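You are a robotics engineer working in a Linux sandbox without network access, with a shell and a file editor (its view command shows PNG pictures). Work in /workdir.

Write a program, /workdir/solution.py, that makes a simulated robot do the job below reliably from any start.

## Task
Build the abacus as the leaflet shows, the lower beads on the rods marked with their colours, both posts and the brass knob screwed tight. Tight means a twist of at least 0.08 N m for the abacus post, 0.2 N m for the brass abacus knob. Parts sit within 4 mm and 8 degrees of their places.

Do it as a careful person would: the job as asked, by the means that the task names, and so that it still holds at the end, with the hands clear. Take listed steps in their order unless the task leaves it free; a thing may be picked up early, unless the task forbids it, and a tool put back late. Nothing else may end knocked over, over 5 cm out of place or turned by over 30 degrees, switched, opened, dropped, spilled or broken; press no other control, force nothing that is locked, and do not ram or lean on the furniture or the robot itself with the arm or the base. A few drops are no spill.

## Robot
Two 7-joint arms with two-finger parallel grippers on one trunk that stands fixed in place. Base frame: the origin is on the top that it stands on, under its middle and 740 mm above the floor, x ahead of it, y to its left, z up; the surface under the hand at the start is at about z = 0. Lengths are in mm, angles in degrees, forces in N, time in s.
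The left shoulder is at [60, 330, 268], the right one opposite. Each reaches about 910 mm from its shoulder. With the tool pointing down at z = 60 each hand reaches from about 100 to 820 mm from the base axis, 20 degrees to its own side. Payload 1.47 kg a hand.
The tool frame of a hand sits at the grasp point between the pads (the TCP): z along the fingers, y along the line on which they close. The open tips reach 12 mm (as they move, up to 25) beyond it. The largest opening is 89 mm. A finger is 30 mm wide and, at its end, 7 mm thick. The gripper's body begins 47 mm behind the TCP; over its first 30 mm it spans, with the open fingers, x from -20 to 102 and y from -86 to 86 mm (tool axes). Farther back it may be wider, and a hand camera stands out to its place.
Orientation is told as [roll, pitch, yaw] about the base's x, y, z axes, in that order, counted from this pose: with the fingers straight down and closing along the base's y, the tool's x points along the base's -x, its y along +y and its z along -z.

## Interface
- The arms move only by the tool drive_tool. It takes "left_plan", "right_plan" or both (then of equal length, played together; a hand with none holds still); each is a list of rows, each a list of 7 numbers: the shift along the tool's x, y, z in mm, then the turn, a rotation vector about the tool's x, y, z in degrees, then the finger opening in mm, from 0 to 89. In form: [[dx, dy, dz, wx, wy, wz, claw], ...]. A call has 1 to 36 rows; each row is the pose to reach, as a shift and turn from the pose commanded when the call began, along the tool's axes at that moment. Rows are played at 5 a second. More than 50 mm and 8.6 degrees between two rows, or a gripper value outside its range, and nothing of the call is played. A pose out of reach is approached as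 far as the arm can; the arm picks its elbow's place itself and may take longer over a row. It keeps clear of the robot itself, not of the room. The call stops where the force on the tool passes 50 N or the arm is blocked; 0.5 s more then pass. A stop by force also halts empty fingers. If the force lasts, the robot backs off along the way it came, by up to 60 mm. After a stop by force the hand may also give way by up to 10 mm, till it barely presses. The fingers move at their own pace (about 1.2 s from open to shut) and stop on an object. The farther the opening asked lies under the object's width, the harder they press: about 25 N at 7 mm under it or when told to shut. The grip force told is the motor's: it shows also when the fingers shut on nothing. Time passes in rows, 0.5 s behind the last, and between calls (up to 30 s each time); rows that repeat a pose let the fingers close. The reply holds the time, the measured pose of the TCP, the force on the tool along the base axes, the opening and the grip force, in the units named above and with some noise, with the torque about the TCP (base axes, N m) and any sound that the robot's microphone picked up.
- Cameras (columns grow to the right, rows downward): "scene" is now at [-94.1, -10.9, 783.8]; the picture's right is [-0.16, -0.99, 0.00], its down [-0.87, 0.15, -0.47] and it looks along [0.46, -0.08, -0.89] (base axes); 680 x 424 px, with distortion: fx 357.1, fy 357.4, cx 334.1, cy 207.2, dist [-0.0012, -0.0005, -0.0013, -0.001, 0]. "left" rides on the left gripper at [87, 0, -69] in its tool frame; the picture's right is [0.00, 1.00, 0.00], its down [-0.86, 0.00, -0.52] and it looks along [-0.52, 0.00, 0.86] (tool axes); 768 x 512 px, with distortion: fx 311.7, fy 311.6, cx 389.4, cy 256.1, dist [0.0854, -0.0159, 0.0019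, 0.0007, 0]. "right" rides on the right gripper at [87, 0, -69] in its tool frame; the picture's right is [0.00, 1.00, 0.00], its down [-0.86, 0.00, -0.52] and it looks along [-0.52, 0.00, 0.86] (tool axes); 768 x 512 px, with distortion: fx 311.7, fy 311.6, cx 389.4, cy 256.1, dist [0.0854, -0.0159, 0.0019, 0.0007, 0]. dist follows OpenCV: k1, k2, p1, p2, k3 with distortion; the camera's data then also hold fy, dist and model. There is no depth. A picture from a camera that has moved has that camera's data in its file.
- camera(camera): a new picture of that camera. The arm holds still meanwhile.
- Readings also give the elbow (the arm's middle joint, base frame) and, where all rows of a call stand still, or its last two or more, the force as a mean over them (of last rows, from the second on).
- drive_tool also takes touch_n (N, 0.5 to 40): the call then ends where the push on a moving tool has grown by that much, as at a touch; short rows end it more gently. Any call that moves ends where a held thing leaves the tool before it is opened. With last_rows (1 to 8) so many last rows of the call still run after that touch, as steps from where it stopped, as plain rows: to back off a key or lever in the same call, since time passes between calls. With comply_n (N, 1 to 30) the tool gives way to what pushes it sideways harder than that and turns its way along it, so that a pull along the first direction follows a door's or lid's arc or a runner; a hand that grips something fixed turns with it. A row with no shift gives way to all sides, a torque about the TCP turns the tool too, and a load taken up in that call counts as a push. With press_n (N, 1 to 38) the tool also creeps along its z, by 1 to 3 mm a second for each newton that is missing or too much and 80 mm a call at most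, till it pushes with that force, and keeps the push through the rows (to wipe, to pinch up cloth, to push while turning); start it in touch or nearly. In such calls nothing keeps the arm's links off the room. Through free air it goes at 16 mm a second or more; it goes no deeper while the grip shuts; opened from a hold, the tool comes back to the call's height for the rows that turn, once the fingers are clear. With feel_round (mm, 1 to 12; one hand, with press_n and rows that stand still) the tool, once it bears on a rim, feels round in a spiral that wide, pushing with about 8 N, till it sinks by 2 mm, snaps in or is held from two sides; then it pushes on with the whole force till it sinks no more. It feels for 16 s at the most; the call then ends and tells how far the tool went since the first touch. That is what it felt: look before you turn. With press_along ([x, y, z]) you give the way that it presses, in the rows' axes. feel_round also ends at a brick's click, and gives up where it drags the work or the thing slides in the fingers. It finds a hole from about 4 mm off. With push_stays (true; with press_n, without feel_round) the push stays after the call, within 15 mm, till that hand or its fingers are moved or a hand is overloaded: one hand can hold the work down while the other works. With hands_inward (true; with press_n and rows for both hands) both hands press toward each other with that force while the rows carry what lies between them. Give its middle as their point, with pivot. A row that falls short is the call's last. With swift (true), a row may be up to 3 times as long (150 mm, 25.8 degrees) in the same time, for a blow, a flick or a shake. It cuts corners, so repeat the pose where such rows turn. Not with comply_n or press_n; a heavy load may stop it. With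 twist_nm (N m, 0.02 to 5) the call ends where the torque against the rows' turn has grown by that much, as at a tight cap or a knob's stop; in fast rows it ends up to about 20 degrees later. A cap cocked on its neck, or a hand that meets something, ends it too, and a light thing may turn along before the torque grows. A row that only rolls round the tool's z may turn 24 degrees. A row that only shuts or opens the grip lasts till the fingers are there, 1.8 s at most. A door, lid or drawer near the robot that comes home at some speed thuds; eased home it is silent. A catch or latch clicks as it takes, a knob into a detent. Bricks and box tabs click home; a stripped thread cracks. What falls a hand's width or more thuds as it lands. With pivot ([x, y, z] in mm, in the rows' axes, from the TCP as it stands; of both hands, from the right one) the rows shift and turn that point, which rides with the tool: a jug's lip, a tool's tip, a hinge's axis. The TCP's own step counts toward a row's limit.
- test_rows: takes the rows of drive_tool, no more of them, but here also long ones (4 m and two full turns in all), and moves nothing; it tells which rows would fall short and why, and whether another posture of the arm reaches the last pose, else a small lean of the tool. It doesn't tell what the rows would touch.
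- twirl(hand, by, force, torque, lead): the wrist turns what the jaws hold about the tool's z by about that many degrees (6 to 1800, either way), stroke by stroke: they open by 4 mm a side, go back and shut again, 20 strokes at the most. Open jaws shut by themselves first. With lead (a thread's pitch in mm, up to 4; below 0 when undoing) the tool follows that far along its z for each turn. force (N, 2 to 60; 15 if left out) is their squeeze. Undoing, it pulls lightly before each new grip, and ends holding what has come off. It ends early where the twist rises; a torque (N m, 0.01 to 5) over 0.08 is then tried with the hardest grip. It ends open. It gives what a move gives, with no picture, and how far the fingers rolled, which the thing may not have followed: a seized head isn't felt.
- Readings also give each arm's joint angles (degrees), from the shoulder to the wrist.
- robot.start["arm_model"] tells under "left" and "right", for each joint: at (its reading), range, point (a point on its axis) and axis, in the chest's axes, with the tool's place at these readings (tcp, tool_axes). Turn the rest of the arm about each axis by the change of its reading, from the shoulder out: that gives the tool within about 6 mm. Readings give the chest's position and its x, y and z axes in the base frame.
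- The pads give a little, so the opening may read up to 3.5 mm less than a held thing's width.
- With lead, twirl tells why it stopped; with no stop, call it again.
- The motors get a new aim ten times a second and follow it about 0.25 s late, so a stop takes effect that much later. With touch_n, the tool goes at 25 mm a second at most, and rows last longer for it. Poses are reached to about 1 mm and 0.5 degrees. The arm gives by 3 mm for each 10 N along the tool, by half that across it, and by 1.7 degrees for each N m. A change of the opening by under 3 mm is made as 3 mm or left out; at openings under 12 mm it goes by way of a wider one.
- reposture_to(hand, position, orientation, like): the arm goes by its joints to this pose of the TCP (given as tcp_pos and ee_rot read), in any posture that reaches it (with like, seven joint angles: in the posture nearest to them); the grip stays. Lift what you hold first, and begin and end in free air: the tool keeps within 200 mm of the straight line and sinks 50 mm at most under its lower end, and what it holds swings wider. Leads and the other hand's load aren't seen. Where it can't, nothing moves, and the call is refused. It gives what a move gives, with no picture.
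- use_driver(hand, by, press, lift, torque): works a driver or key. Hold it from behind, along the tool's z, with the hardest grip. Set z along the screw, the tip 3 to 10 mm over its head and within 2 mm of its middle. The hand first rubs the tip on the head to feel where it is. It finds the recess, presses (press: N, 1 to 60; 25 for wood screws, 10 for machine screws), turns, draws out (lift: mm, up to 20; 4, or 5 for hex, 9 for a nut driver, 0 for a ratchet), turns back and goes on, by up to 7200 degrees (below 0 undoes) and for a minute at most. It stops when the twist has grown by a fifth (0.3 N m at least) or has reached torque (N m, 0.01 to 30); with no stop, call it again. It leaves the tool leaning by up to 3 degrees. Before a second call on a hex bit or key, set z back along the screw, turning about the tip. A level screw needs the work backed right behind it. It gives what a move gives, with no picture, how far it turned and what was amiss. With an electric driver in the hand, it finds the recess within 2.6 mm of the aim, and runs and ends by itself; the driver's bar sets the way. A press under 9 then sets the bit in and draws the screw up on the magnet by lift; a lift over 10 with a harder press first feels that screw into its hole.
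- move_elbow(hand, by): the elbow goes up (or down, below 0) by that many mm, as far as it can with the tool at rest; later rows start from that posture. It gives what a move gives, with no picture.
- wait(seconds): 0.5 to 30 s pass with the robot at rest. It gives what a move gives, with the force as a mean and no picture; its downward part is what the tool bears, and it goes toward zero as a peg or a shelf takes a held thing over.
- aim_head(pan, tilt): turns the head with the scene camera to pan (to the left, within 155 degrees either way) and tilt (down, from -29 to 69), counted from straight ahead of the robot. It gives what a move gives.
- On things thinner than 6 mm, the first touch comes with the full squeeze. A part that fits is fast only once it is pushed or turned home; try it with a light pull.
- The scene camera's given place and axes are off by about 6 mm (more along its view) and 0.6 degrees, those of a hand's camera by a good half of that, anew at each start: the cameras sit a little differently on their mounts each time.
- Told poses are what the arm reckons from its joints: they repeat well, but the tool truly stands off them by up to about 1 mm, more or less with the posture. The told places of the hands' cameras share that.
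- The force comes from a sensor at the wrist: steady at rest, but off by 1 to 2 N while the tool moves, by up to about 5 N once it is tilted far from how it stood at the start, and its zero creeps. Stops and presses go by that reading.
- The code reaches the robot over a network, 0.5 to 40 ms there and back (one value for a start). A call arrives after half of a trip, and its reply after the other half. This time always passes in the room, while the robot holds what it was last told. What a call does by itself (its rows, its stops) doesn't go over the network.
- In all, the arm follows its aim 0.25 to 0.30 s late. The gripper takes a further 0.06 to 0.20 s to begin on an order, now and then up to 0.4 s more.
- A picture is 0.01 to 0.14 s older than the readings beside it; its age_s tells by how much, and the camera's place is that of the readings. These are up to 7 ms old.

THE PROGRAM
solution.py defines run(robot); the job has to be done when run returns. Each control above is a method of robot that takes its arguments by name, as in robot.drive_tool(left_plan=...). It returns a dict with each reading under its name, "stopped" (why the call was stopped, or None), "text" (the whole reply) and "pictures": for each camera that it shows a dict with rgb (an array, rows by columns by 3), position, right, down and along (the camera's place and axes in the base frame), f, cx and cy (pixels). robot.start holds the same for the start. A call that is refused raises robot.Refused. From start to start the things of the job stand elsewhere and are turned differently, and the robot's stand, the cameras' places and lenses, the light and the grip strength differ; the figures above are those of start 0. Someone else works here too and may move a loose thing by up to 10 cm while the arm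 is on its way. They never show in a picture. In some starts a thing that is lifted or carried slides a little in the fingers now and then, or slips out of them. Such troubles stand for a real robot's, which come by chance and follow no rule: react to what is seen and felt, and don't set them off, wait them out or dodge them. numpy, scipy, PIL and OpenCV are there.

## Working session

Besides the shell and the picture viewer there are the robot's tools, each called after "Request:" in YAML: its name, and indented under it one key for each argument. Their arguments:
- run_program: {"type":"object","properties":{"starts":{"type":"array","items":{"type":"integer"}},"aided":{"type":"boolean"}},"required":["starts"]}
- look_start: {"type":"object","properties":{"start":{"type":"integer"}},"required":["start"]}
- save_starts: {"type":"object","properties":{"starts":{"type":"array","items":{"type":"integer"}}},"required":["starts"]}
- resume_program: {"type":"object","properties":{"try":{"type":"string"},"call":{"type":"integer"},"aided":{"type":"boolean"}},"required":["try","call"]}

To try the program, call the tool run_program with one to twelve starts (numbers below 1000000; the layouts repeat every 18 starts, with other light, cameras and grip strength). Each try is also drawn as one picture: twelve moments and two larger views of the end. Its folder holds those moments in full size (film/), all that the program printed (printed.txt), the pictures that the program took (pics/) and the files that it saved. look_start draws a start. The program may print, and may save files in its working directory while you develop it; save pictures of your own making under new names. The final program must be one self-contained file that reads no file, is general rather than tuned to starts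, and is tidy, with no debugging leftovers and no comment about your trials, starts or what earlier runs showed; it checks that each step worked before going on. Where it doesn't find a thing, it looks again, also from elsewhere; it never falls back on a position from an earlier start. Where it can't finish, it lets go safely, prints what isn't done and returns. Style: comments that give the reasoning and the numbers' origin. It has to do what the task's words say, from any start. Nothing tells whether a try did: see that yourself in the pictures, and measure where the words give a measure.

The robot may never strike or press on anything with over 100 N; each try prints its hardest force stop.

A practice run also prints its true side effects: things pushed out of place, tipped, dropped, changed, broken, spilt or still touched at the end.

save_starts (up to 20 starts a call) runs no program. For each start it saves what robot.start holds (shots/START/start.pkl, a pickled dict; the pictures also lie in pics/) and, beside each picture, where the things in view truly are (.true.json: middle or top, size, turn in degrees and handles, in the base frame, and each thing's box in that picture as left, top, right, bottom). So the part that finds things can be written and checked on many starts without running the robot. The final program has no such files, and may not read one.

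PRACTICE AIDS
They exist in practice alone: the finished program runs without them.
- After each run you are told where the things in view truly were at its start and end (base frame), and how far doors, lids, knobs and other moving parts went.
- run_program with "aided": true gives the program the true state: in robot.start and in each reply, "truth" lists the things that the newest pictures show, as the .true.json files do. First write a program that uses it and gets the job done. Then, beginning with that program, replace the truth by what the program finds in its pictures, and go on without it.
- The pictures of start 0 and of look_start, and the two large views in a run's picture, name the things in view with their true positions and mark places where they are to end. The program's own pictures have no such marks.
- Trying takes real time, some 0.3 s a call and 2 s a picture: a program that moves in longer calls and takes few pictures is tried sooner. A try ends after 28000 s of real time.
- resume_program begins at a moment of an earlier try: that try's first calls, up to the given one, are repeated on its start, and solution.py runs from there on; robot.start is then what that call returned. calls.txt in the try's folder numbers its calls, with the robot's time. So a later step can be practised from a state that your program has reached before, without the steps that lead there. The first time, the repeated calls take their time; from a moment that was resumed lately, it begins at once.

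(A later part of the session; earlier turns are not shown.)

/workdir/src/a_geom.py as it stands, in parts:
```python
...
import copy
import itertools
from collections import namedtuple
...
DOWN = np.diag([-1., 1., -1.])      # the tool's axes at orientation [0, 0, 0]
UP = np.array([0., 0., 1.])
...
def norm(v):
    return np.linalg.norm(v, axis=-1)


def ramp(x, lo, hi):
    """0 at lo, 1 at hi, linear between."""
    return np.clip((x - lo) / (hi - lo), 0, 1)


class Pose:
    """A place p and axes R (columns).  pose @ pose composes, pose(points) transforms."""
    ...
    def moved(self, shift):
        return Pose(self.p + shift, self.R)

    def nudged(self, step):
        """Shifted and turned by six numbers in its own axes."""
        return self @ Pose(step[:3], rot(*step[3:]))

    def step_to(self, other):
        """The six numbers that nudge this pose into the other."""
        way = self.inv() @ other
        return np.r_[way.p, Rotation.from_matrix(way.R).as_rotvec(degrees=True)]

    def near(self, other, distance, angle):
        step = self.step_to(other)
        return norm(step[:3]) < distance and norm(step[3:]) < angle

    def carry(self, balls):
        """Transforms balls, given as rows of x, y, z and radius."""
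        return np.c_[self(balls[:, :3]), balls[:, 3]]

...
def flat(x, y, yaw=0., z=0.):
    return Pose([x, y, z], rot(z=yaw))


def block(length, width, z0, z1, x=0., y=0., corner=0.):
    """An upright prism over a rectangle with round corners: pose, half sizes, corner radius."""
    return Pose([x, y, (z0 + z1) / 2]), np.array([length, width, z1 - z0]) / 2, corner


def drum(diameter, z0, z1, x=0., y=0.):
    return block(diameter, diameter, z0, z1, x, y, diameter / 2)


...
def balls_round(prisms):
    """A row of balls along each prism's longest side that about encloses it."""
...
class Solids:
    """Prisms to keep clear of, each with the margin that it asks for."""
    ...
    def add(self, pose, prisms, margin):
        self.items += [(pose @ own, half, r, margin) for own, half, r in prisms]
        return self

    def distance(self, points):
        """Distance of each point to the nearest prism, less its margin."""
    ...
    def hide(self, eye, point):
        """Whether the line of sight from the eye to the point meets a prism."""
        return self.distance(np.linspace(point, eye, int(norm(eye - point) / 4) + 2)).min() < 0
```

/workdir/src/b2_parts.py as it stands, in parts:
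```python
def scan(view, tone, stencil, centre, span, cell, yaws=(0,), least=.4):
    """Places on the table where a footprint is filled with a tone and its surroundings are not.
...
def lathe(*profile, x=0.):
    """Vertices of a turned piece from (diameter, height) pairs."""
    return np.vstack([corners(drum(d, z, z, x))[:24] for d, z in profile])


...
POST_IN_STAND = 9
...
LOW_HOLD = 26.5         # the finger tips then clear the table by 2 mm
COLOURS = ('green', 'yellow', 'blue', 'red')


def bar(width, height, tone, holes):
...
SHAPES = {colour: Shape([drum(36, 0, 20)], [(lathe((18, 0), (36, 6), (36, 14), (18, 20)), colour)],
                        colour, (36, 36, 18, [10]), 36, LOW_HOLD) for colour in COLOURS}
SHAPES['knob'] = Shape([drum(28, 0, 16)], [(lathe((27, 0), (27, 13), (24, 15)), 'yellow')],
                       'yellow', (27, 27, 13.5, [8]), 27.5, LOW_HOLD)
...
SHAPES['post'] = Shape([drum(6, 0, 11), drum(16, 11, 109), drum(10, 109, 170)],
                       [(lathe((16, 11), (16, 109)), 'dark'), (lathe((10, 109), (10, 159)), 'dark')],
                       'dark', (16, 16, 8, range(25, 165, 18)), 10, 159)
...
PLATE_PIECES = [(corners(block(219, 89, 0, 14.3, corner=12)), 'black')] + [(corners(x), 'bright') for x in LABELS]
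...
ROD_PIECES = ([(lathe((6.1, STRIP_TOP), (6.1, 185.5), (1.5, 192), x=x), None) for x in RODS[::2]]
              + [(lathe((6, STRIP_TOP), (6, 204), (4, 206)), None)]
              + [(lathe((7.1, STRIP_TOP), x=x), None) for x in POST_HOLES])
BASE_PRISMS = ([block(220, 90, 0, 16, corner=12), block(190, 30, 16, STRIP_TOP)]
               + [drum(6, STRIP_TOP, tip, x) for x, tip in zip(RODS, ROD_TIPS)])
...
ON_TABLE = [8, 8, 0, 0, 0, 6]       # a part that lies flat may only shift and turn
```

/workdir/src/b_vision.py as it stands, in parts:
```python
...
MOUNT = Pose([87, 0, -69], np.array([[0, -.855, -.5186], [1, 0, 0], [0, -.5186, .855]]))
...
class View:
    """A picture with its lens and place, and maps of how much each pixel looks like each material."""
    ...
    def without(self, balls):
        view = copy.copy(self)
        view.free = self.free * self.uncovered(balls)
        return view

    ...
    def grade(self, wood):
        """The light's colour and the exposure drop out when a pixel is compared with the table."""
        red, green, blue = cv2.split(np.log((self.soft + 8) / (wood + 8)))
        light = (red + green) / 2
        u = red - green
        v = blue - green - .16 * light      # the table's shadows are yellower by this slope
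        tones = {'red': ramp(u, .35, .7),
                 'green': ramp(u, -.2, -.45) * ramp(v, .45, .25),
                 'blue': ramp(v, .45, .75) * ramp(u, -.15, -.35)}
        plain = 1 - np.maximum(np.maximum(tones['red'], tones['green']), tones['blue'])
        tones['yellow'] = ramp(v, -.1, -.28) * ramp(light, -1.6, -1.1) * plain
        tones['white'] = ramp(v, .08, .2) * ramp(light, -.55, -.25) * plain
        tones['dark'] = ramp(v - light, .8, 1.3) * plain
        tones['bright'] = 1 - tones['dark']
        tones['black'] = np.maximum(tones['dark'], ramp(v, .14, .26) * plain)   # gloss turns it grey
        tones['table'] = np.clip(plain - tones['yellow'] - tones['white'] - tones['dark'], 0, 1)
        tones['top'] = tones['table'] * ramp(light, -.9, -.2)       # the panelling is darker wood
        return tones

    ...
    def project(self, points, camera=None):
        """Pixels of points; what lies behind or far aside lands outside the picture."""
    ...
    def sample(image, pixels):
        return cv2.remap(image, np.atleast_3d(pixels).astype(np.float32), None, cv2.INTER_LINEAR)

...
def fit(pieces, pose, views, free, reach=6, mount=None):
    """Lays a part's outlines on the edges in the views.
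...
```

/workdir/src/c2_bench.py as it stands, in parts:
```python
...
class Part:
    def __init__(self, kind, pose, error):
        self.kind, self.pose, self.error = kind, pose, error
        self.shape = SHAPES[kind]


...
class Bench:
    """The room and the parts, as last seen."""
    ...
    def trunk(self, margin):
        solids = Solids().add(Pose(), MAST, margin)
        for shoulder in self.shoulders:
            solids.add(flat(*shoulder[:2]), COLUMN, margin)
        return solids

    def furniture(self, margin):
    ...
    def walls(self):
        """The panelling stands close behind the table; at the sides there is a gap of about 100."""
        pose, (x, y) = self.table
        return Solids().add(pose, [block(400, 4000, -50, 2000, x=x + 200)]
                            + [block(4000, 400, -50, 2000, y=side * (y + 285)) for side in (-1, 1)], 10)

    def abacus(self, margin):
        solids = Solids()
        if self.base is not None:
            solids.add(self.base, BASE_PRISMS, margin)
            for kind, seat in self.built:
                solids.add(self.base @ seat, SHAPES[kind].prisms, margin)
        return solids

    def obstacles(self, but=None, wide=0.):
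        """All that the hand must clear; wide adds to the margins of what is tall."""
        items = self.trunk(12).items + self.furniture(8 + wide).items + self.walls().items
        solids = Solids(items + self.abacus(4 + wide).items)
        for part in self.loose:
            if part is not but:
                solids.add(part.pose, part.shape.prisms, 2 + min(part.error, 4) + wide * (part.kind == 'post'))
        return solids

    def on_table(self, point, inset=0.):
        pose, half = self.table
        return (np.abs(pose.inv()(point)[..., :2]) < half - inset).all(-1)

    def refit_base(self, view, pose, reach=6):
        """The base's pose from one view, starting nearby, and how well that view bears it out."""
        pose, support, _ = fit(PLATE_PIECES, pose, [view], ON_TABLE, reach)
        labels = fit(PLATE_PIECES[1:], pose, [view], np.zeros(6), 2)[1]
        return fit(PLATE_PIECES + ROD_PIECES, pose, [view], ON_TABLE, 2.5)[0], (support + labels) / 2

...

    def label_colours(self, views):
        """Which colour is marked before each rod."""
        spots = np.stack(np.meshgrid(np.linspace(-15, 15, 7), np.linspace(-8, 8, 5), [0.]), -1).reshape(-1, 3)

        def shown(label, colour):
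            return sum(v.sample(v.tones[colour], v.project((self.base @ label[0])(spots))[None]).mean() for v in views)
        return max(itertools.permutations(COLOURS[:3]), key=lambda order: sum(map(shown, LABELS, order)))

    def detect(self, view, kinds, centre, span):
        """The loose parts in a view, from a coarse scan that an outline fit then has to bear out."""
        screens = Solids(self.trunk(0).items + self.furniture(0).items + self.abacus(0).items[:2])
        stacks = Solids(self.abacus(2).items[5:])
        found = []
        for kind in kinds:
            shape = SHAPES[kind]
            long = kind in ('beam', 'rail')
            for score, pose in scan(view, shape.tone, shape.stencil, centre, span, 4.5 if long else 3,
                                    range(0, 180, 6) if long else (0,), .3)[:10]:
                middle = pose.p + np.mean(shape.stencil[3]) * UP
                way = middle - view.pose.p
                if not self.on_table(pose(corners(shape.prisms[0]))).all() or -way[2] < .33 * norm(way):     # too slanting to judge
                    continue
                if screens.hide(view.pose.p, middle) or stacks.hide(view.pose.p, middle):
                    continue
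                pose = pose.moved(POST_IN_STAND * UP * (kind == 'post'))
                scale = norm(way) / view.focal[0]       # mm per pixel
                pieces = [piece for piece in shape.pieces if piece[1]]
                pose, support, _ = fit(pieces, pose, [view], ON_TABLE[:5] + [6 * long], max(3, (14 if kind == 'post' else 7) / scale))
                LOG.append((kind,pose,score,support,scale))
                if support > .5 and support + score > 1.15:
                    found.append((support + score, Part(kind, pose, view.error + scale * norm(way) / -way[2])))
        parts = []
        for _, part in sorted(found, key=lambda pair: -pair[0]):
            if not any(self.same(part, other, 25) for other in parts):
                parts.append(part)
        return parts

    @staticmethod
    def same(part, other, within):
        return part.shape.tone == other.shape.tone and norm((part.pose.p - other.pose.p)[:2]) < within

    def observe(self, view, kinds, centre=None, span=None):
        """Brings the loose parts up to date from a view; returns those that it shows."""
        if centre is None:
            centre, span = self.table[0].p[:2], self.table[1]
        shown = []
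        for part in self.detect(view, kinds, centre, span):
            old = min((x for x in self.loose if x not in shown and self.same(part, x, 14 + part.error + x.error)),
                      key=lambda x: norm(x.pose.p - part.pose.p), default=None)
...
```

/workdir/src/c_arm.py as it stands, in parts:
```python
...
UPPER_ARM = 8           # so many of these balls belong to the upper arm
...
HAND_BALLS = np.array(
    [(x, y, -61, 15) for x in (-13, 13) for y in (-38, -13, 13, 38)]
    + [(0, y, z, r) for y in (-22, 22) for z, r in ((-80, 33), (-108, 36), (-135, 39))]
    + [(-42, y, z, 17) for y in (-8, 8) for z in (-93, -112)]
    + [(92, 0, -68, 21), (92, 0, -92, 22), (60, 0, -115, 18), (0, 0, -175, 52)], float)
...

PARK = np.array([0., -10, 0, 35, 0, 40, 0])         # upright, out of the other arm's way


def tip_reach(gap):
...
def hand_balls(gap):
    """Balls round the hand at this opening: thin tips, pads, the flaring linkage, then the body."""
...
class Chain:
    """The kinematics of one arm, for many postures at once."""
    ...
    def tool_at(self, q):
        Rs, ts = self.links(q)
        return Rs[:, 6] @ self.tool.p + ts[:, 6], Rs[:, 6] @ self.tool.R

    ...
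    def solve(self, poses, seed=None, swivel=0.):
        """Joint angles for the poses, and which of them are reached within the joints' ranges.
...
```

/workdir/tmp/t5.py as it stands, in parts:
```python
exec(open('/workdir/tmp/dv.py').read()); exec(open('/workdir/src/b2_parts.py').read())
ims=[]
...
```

View /workdir/tmp/a.png

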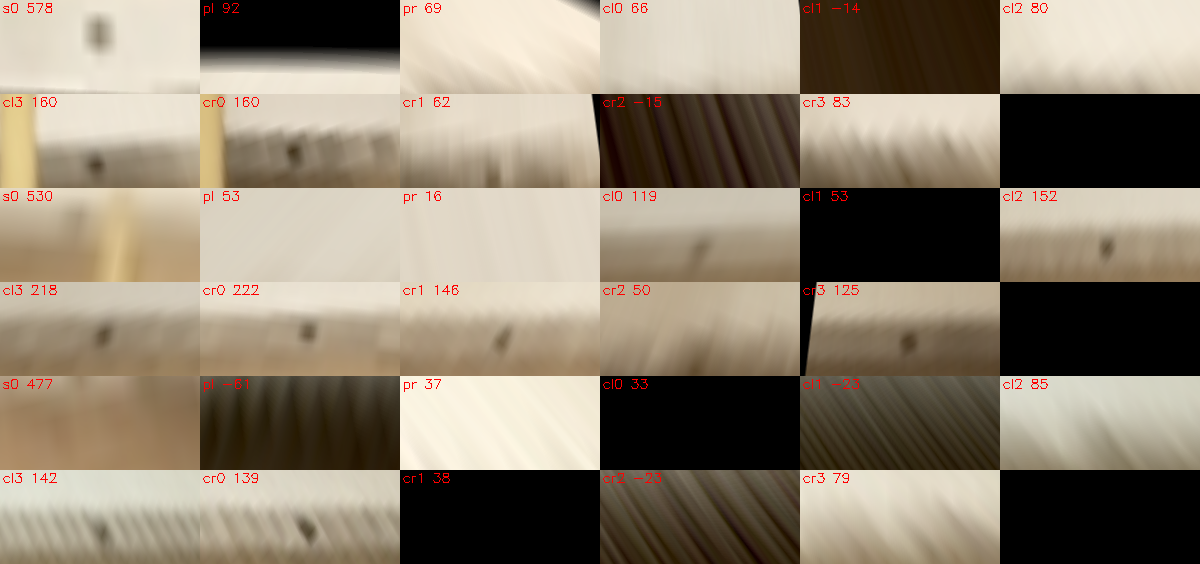

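```bash
cd /workdir; python3 - <<'E'
def sub(f,a,b):
    s=open(f).read(); assert s.count(a)==1,(f,a,s.count(a)); open(f,'w').write(s.replace(a,b))
f='src/c2_bench.py'
sub(f,'''    def __init__(self, kind, pose, error):
        self.kind, self.pose, self.error = kind, pose, error
        self.shape = SHAPES[kind]
''','''    def __init__(self, kind, pose, error=1., evidence=0.):
        self.kind, self.shape, self.pose = kind, SHAPES[kind], pose
        self.error, self.evidence = error, evidence
        self.refused = []       # tool poses from which the robot would not grip it
''')
s=open(f).read()
i=s.index("    def obstacles(self"); j=s.index("    def on_table(self")
s=s[:i]+'''    def obstacles(self, but=None, wide=0.):
        """All that the arm must clear in the room; wide adds to the margins of what is tall."""
        solids = Solids(self.furniture(8 + wide).items + self.walls().items + self.abacus(3 + wide).items)
        for part in self.loose:
            if part is not but:
                solids.add(part.pose, part.shape.prisms, 1 + min(part.error, 4) + wide * (part.kind == 'post'))
        return solids

'''+s[j:]
i=s.index("    def refit_base(self"); j=s.index("    def label_colours(self")
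s=s[:i]+'''    def built_balls(self, base):
        return np.vstack([np.zeros((0, 4))] + [(base @ seat).carry(balls_round(SHAPES[kind].prisms))
                                               for kind, seat in self.built])

    def fit_base(self, view, pose, reach):
        """The base's pose from one view, starting nearby, and how well that view bears it out."""
        view = view.without(self.built_balls(pose))
        pose, support, _ = fit(PLATE_PIECES, pose, [view], ON_TABLE, reach)
        if self.base is None:       # only the labels tell its ends apart
            support = (support + fit(PLATE_PIECES[1:], pose, [view], np.zeros(6), 2)[1]) / 2
        return fit(PLATE_PIECES + ROD_PIECES, pose, [view], ON_TABLE, 2.5)[0], support

    def find_base(self, view):
        """Follows the base in a view, or searches the table for it; returns whether it was seen."""
        best = self.fit_base(view, self.base, 9) if self.base else (None, 0.)
        if best[1] < .6:
            for _, pose in scan(view, 'black', (220, 90, 12, [12]), *self.extent(), 6, range(0, 180, 9), .2)[:3]:
                if self.on_table(pose.p) and self.trunk(0).distance(pose.p[None])[0] > 30:
                    for shift, turn in itertools.product((0, -9, 9), (0, 180)):
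                        start = pose @ flat(shift, 0, turn)
                        if best[1] < .8 and (self.base is None or self.base.near(start, 200, 90)):
                            best = max(best, self.fit_base(view, start, 9), key=lambda pair: pair[1])
        if best[1] > .55:
            self.base = best[0]
        return best[1] > .55

'''+s[j:]
sub_extent='''    def extent(self):
        return self.table[0].p[:2], self.table[1]

    def on_table(self'''
s=s.replace("    def on_table(self",sub_extent)
i=s.index("    def detect(self"); 
s=s[:i]+'''    def detect(self, view, kinds, centre, span):
        """The loose parts in a view, from a coarse scan that an outline fit then has to bear out."""
        screens = Solids(self.trunk(0).items + self.furniture(0).items + self.abacus(2).items[:2]
                         + self.abacus(2).items[len(BASE_PRISMS):])
        found = []
        for kind in kinds:
            shape = SHAPES[kind]
            long = kind in BARS
            for score, pose in scan(view, shape.tone, shape.stencil, centre, span, 4.5 if long else 3,
                                    range(0, 180, 6) if long else (0,), .3)[:10]:
                middle = pose.p + np.mean(shape.stencil[3]) * UP
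                way = middle - view.pose.p
                steep = -way[2] / norm(way)
                if steep < .33 or not self.on_table(pose.p, 10) or screens.hide(view.pose.p, middle):
                    continue
                pose = pose.moved(POST_IN_STAND * UP * (kind == 'post'))
                scale = norm(way) / view.focal[0]       # mm per pixel
                pose, support, _ = fit([piece for piece in shape.pieces if piece[1]], pose, [view],
                                       ON_TABLE[:5] + [6 * long], max(3, (14 if kind == 'post' else 7) / scale))
                if long:        # the holes place a bar along its length
                    pose = fit(shape.pieces, pose, [view], ON_TABLE, 2.5)[0]
                if support > .5 and support + score > (1.35 if long else 1.15):
                    found.append(Part(kind, pose, view.error + scale / steep, support + score - 1))
        # One thing can pass for several of its tone; the best supported reading explains the others.
        parts = []
        for part in sorted(found, key=lambda part: -part.evidence):
            rivals = Solids()
            for other in parts:
                if other.shape.tone == part.shape.tone:
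                    rivals.add(other.pose, other.shape.prisms, 1)
            if not rivals.hide(view.pose.p, part.pose.p + np.mean(part.shape.stencil[3]) * UP):
                parts.append(part)
        return parts

    def observe(self, view, kinds, around=None):
        """Brings the loose parts up to date from a view; returns those that it shows."""
        shown = []
        for part in self.detect(view, kinds, *(self.extent() if around is None else (around[:2], (190, 190)))):
            old = min((x for x in self.loose if x not in shown and x.shape.tone == part.shape.tone),
                      key=lambda x: norm(x.pose.p - part.pose.p), default=None)
            apart = norm(old.pose.p - part.pose.p) if old else np.inf
            if old is None or apart > 14 + part.error + old.error:
                self.loose.append(part)
                shown.append(part)
                continue
            if part.error < 1.3 * old.error or apart > 2 * (part.error + old.error):
                old.kind, old.shape, old.pose, old.error = part.kind, part.shape, part.pose, part.error
            old.evidence += part.evidence
            shown.append(old)
        # A part is gone where its place shows bare table.
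        for part in [x for x in self.loose if x not in shown and view.error < 6]:
            spots = np.array([(x, y, z) for x in (-5, 0, 5) for y in (-5, 0, 5) for z in part.shape.stencil[3]])
            if view.sample(view.free * view.tones['table'], view.project(part.pose(spots))[None]).mean() > .75:
                self.loose.remove(part)
        for a, b in itertools.combinations([part.pose.p for part in self.loose if part.kind == 'post'], 2):
            if abs(norm(a - b) - 60) < 8:       # the stand's holes are 60 apart
                self.stand = flat(*(a + b)[:2] / 2, np.degrees(np.arctan2(*(a - b)[1::-1])))
        return shown
'''
open(f,'w').write(s)
f='src/b2_parts.py'
sub(f,"COLOURS = ('green', 'yellow', 'blue', 'red')\n","COLOURS = ('green', 'yellow', 'blue', 'red')\nBARS = ('beam', 'rail')\n")
sub(f,"lathe((27, 0), (27, 13), (24, 15))","lathe((27.6, 0), (27.6, 14.3), (26.2, 15))")
sub(f,"[(lathe((16, 11), (16, 109)), 'dark'), (lathe((10, 109), (10, 159)), 'dark')]","[(lathe((16, 11), (16, 109)), 'dim'), (lathe((10, 109), (10, 159)), 'dim')]")
sub('src/b_vision.py',"        tones['bright'] = 1 - tones['dark']\n","        tones['bright'] = 1 - tones['dark']\n        tones['dim'] = ramp(light, -.3, -1.)\n")
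sub('src/c_arm.py',"PARK = np.array([0., -10, 0, 35, 0, 40, 0])         # upright, out of the other arm's way\n",
"PARK = np.array([0., -10, 0, 35, 0, 40, 0])         # upright, out of the other arm's way\nLOOKOUT = np.array([0., -25, 0, 85, 0, 120, 0])     # the hand points down from 550 above the table\n")
E
cat > src/d_hand.py <<'E'

# ------------------------------------------------------------------------------------ moving

class Setback(Exception):
    """A step did not go as planned; the job looks again and repeats it."""


# A way in along the tool's z.  goal: the tool's pose at its end.  q: the posture there.
# length: how far back the way is clear.
Approach = namedtuple('Approach', 'cost hand goal q length')


class Hand:
    """One arm with its gripper and its camera."""

    def __init__(self, rig, side, chain):
        self.rig, self.side, self.chain = rig, side, chain
        self.mount, self.error = MOUNT, 6.      # the camera's place on the tool and its uncertainty
        self.claw = 89.                         # the opening asked for
        self.held = None                        # a Part whose pose is in the tool's axes

    def reading(self, name):
        return np.array(self.rig.readings[f'{self.side}_{name}'])

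    @property
    def pose(self):
        turn = Rotation.from_euler('xyz', self.reading('ee_rot'), degrees=True)
        return Pose(self.reading('tcp_pos'), turn.as_matrix() @ DOWN)

    @property
    def q(self):
        return self.reading('joint angles')

    @property
    def other(self):
        return next(hand for hand in self.rig.hands if hand is not self)

    def roll(self, q):
        """The last joint's angle, counted about the tool's z."""
        return q[6] * self.chain.axes[6, 2]

    def holds(self):
        """The pads give, so the opening reads up to 3.5 less than the part's width."""
        return self.held is not None and -4.5 < self.reading('finger_gap') - self.held.shape.width < 2.5

    def load(self):
        return self.held.pose.carry(balls_round(self.held.shape.prisms)) if self.held else np.zeros((0, 4))

    def balls(self):
        """Balls round the links and the hand as they stand; the fingers' come before the body's."""
        centres, radii = self.chain.balls(self.q, np.zeros((0, 4)))
        return np.vstack([np.c_[centres[0], radii], self.pose.carry(hand_balls(self.reading('finger_gap')))])

    def clearance(self, q, on_tool, room):
        """For each posture, the least distance to the room and the robot; below 0 also under the table."""
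        centres, radii = self.chain.balls(q, on_tool)
        body = self.rig.bench.trunk(TRUNK_MARGIN)
        body.add(Pose(), [drum(2 * r, z - r, z + r, x, y) for x, y, z, r in self.other.balls() if r > 30], 25)
        upper, outer = slice(UPPER_ARM), slice(UPPER_ARM + 2, None)
        own = norm(centres[:, outer, None] - centres[:, None, upper]) - radii[upper] - 5
        robot = (np.minimum(own.min(2), body.distance(centres[:, outer])) - radii[outer]).min(1)
        gaps = np.minimum((room.distance(centres) - radii).min(1), robot)
        on_hand = slice(len(self.chain.radii), None)
        floor = (centres[..., 2] - radii * np.where(radii > 10, 1.2, 1))[:, :len(radii) - len(self.load())].min(1)
        return np.where(floor < 0, np.minimum(floor, gaps), gaps)

    def approaches(self, goals, costs, on_tool, room, longest=240):
        """The ways in to those of the goals that can be reached; roomy, long and near ones cost less."""
        q, alive = self.chain.solve(goals)
        back, room_left, lengths = q.copy(), np.full(len(q), np.inf), np.zeros(len(q))
        for length in range(0, longest + 1, 30):
            k = np.flatnonzero(alive)
            if not len(k):
                break
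            back[k], reached = self.chain.solve([goals[i] @ Pose(-length * UP) for i in k], back[k])
            gaps = self.clearance(back[k], on_tool, room)
            alive[k] = reached & (gaps > 0)
            room_left[k] = np.where(alive[k], np.minimum(room_left[k], gaps), room_left[k])
            lengths[alive] = length
        costs = (costs + 1.5 * np.maximum(12 - room_left, 0) + .06 * (longest - lengths)
                 + .08 * np.abs(q - self.q).max(1))
        return [Approach(costs[i], self, goals[i], q[i], lengths[i]) for i in np.flatnonzero(lengths >= 60)]

    def rows(self, poses, step):
        """Rows through the poses.  They count from the measured pose, which takes out the arm's lag."""
        rows, last = [], np.zeros(6)
        for pose in poses:
            move = self.pose.step_to(pose)
            count = int(max(norm((move - last)[:3]) / step, norm((move - last)[3:]) / 8)) + 1
            rows += [[*row.tolist(), float(self.claw)] for row in np.linspace(last, move, count + 1)[1:]]
            last = move
        return {f'{self.side}_plan': rows}

    def line(self, *poses, step=45.):
        stopped = self.rig.call('drive_tool', **self.rows(poses, step))
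        if stopped:
            raise Setback(stopped)

    def feel(self, *poses, step):
        """A slow move that ends at a touch; the force reads up to 2 N off while the tool moves."""
        return self.rig.call('drive_tool', **self.rows(poses, step), touch_n=5)

    def set_claw(self, claw):
        self.claw = claw
        self.rig.call('drive_tool', **{f'{self.side}_plan': [[0, 0, 0, 0, 0, 0, float(claw)]]})

    def go(self, pose, seed, but=None):
        """To a pose, in the posture like the seed: straight where that is short and clear."""
        if self.pose.near(pose, 1.5, 1):
            return
        q = self.chain.solve([pose], seed)[0][0]
        if np.abs(q - self.q).max() < 60:
            start, step = self.pose, self.pose.step_to(pose)
            path, reached = self.chain.solve([start.nudged(step * k) for k in np.linspace(0, 1, 13)[1:]], self.q)
            if reached.all() and self.clearance(path, self.bulk(), self.rig.bench.obstacles(but)).min() > -2:
                return self.line(pose)
        self.travel(q, pose)

    def bulk(self):
        return np.vstack([hand_balls(float(self.reading('finger_gap'))), self.load()])

    def route(self, goal, barred):
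        """The shortest chain of postures to the goal whose legs, straight in the joints, are clear."""
        room = self.rig.bench.obstacles(wide=15).add(Pose(), [block(4000, 4000, 0, 25)], 10)
        stops = [self.q, goal]
        for end in (self.q, goal):
            (p,), (R,) = self.chain.tool_at(end)
            raised, reached = self.chain.solve([Pose(p + rise * UP, R) for rise in (130, 260)], end)
            stops += [*raised[reached], np.r_[end[0], LOOKOUT[1:6], end[6]], np.r_[0, LOOKOUT[1:6], end[6]],
                      np.r_[end[0], 0, 0, 80, 0, 100, end[6]]]
        bulk = self.bulk()
        # An end that lies within a margin may only be left or entered, not passed along.
        tight = np.minimum(self.clearance(np.array(stops), bulk, room), 0) * (np.arange(len(stops)) < 2)

        @functools.cache
        def clear(a, b):
            share = np.linspace(0, 1, int(np.abs(stops[b] - stops[a])[:6].max() / 2.5) + 14)
            need = np.interp(share, [0, .1, .4, .6, .9, 1], [tight[a], tight[a], 0, 0, tight[b], tight[b]]) - 2
            return (not any(np.abs(np.r_[stops[a], stops[b]] - leg).max() < 5 for leg in barred)
                    and (self.clearance(stops[a] + np.outer(share, stops[b] - stops[a]), bulk, room) > need).all())

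        routes = [(0, *vias, 1) for n in range(4) for vias in itertools.permutations(range(2, len(stops)), n)]
        for route in sorted(routes, key=lambda r: sum(np.abs(stops[a] - stops[b]).max() + 30 for a, b in zip(r, r[1:]))):
            if all(clear(*leg) for leg in zip(route, route[1:])):
                return [stops[k] for k in route[1:]]
        raise Setback(f'no clear way for the {self.side} arm')

    def travel(self, goal, pose=None):
        """To a posture; the pose, if given, makes up for the error of the arm's model."""
        barred = []
        while pose is not None or np.abs(goal - self.q).max() > 12:
            try:
                for q in self.route(goal, barred):
                    aim = pose if pose and q is goal else Pose(*(x[0] for x in self.chain.tool_at(q)))
                    turn = Rotation.from_matrix(aim.R @ DOWN).as_euler('xyz', degrees=True)
                    stopped = self.rig.call('reposture_to', hand=self.side, position=aim.p.tolist(),
                                            orientation=turn.tolist(), like=q.tolist())
                    if stopped:
                        raise Setback(stopped)
                return
            except self.rig.robot.Refused as refusal:
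                barred.append(np.r_[self.q, q])
                if len(barred) > 6:
                    raise Setback(str(refusal))


class Rig:
    """The robot with its newest readings, and what it knows of the bench."""

    def __init__(self, robot):
        self.robot, self.readings = robot, robot.start
        chest = np.array(robot.start['chest position'])
        self.hands = [Hand(self, side, Chain(robot.start['arm_model'][side], chest)) for side in ('left', 'right')]
        self.bench = Bench([hand.chain.shoulder for hand in self.hands])

    def call(self, control, **arguments):
        """Runs a control; returns why it stopped early, if it did."""
        self.readings = getattr(self.robot, control)(**arguments)
        return self.readings['stopped']

    def picture(self, hand=None):
        """A view from a hand's camera, else from the head's."""
        self.call('wait', seconds=.5)       # a picture is older than the readings, so all must be at rest
        name = hand.side if hand else 'scene'
        picture = self.robot.camera(camera=name)['pictures'][name]
        if hand is None:
            return View(picture, self.bench.table, np.vstack([x.balls() for x in self.hands]))
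        robot = np.vstack([hand.other.balls(), hand.balls()[:-len(HAND_BALLS)]]) + [0, 0, 0, 1.5]
        return View(picture, self.bench.table, robot, hand.pose @ hand.mount, hand.error)
E
sed -i 's/^import itertools$/import functools\nimport itertools/' src/a_geom.py
sed -i 's/^COLUMN = \(.*\)$/COLUMN = \1\nTRUNK_MARGIN = 10/' src/c_arm.py
sed -i '/on_hand = slice/d' src/d_hand.py
```

```text
(no output)
```

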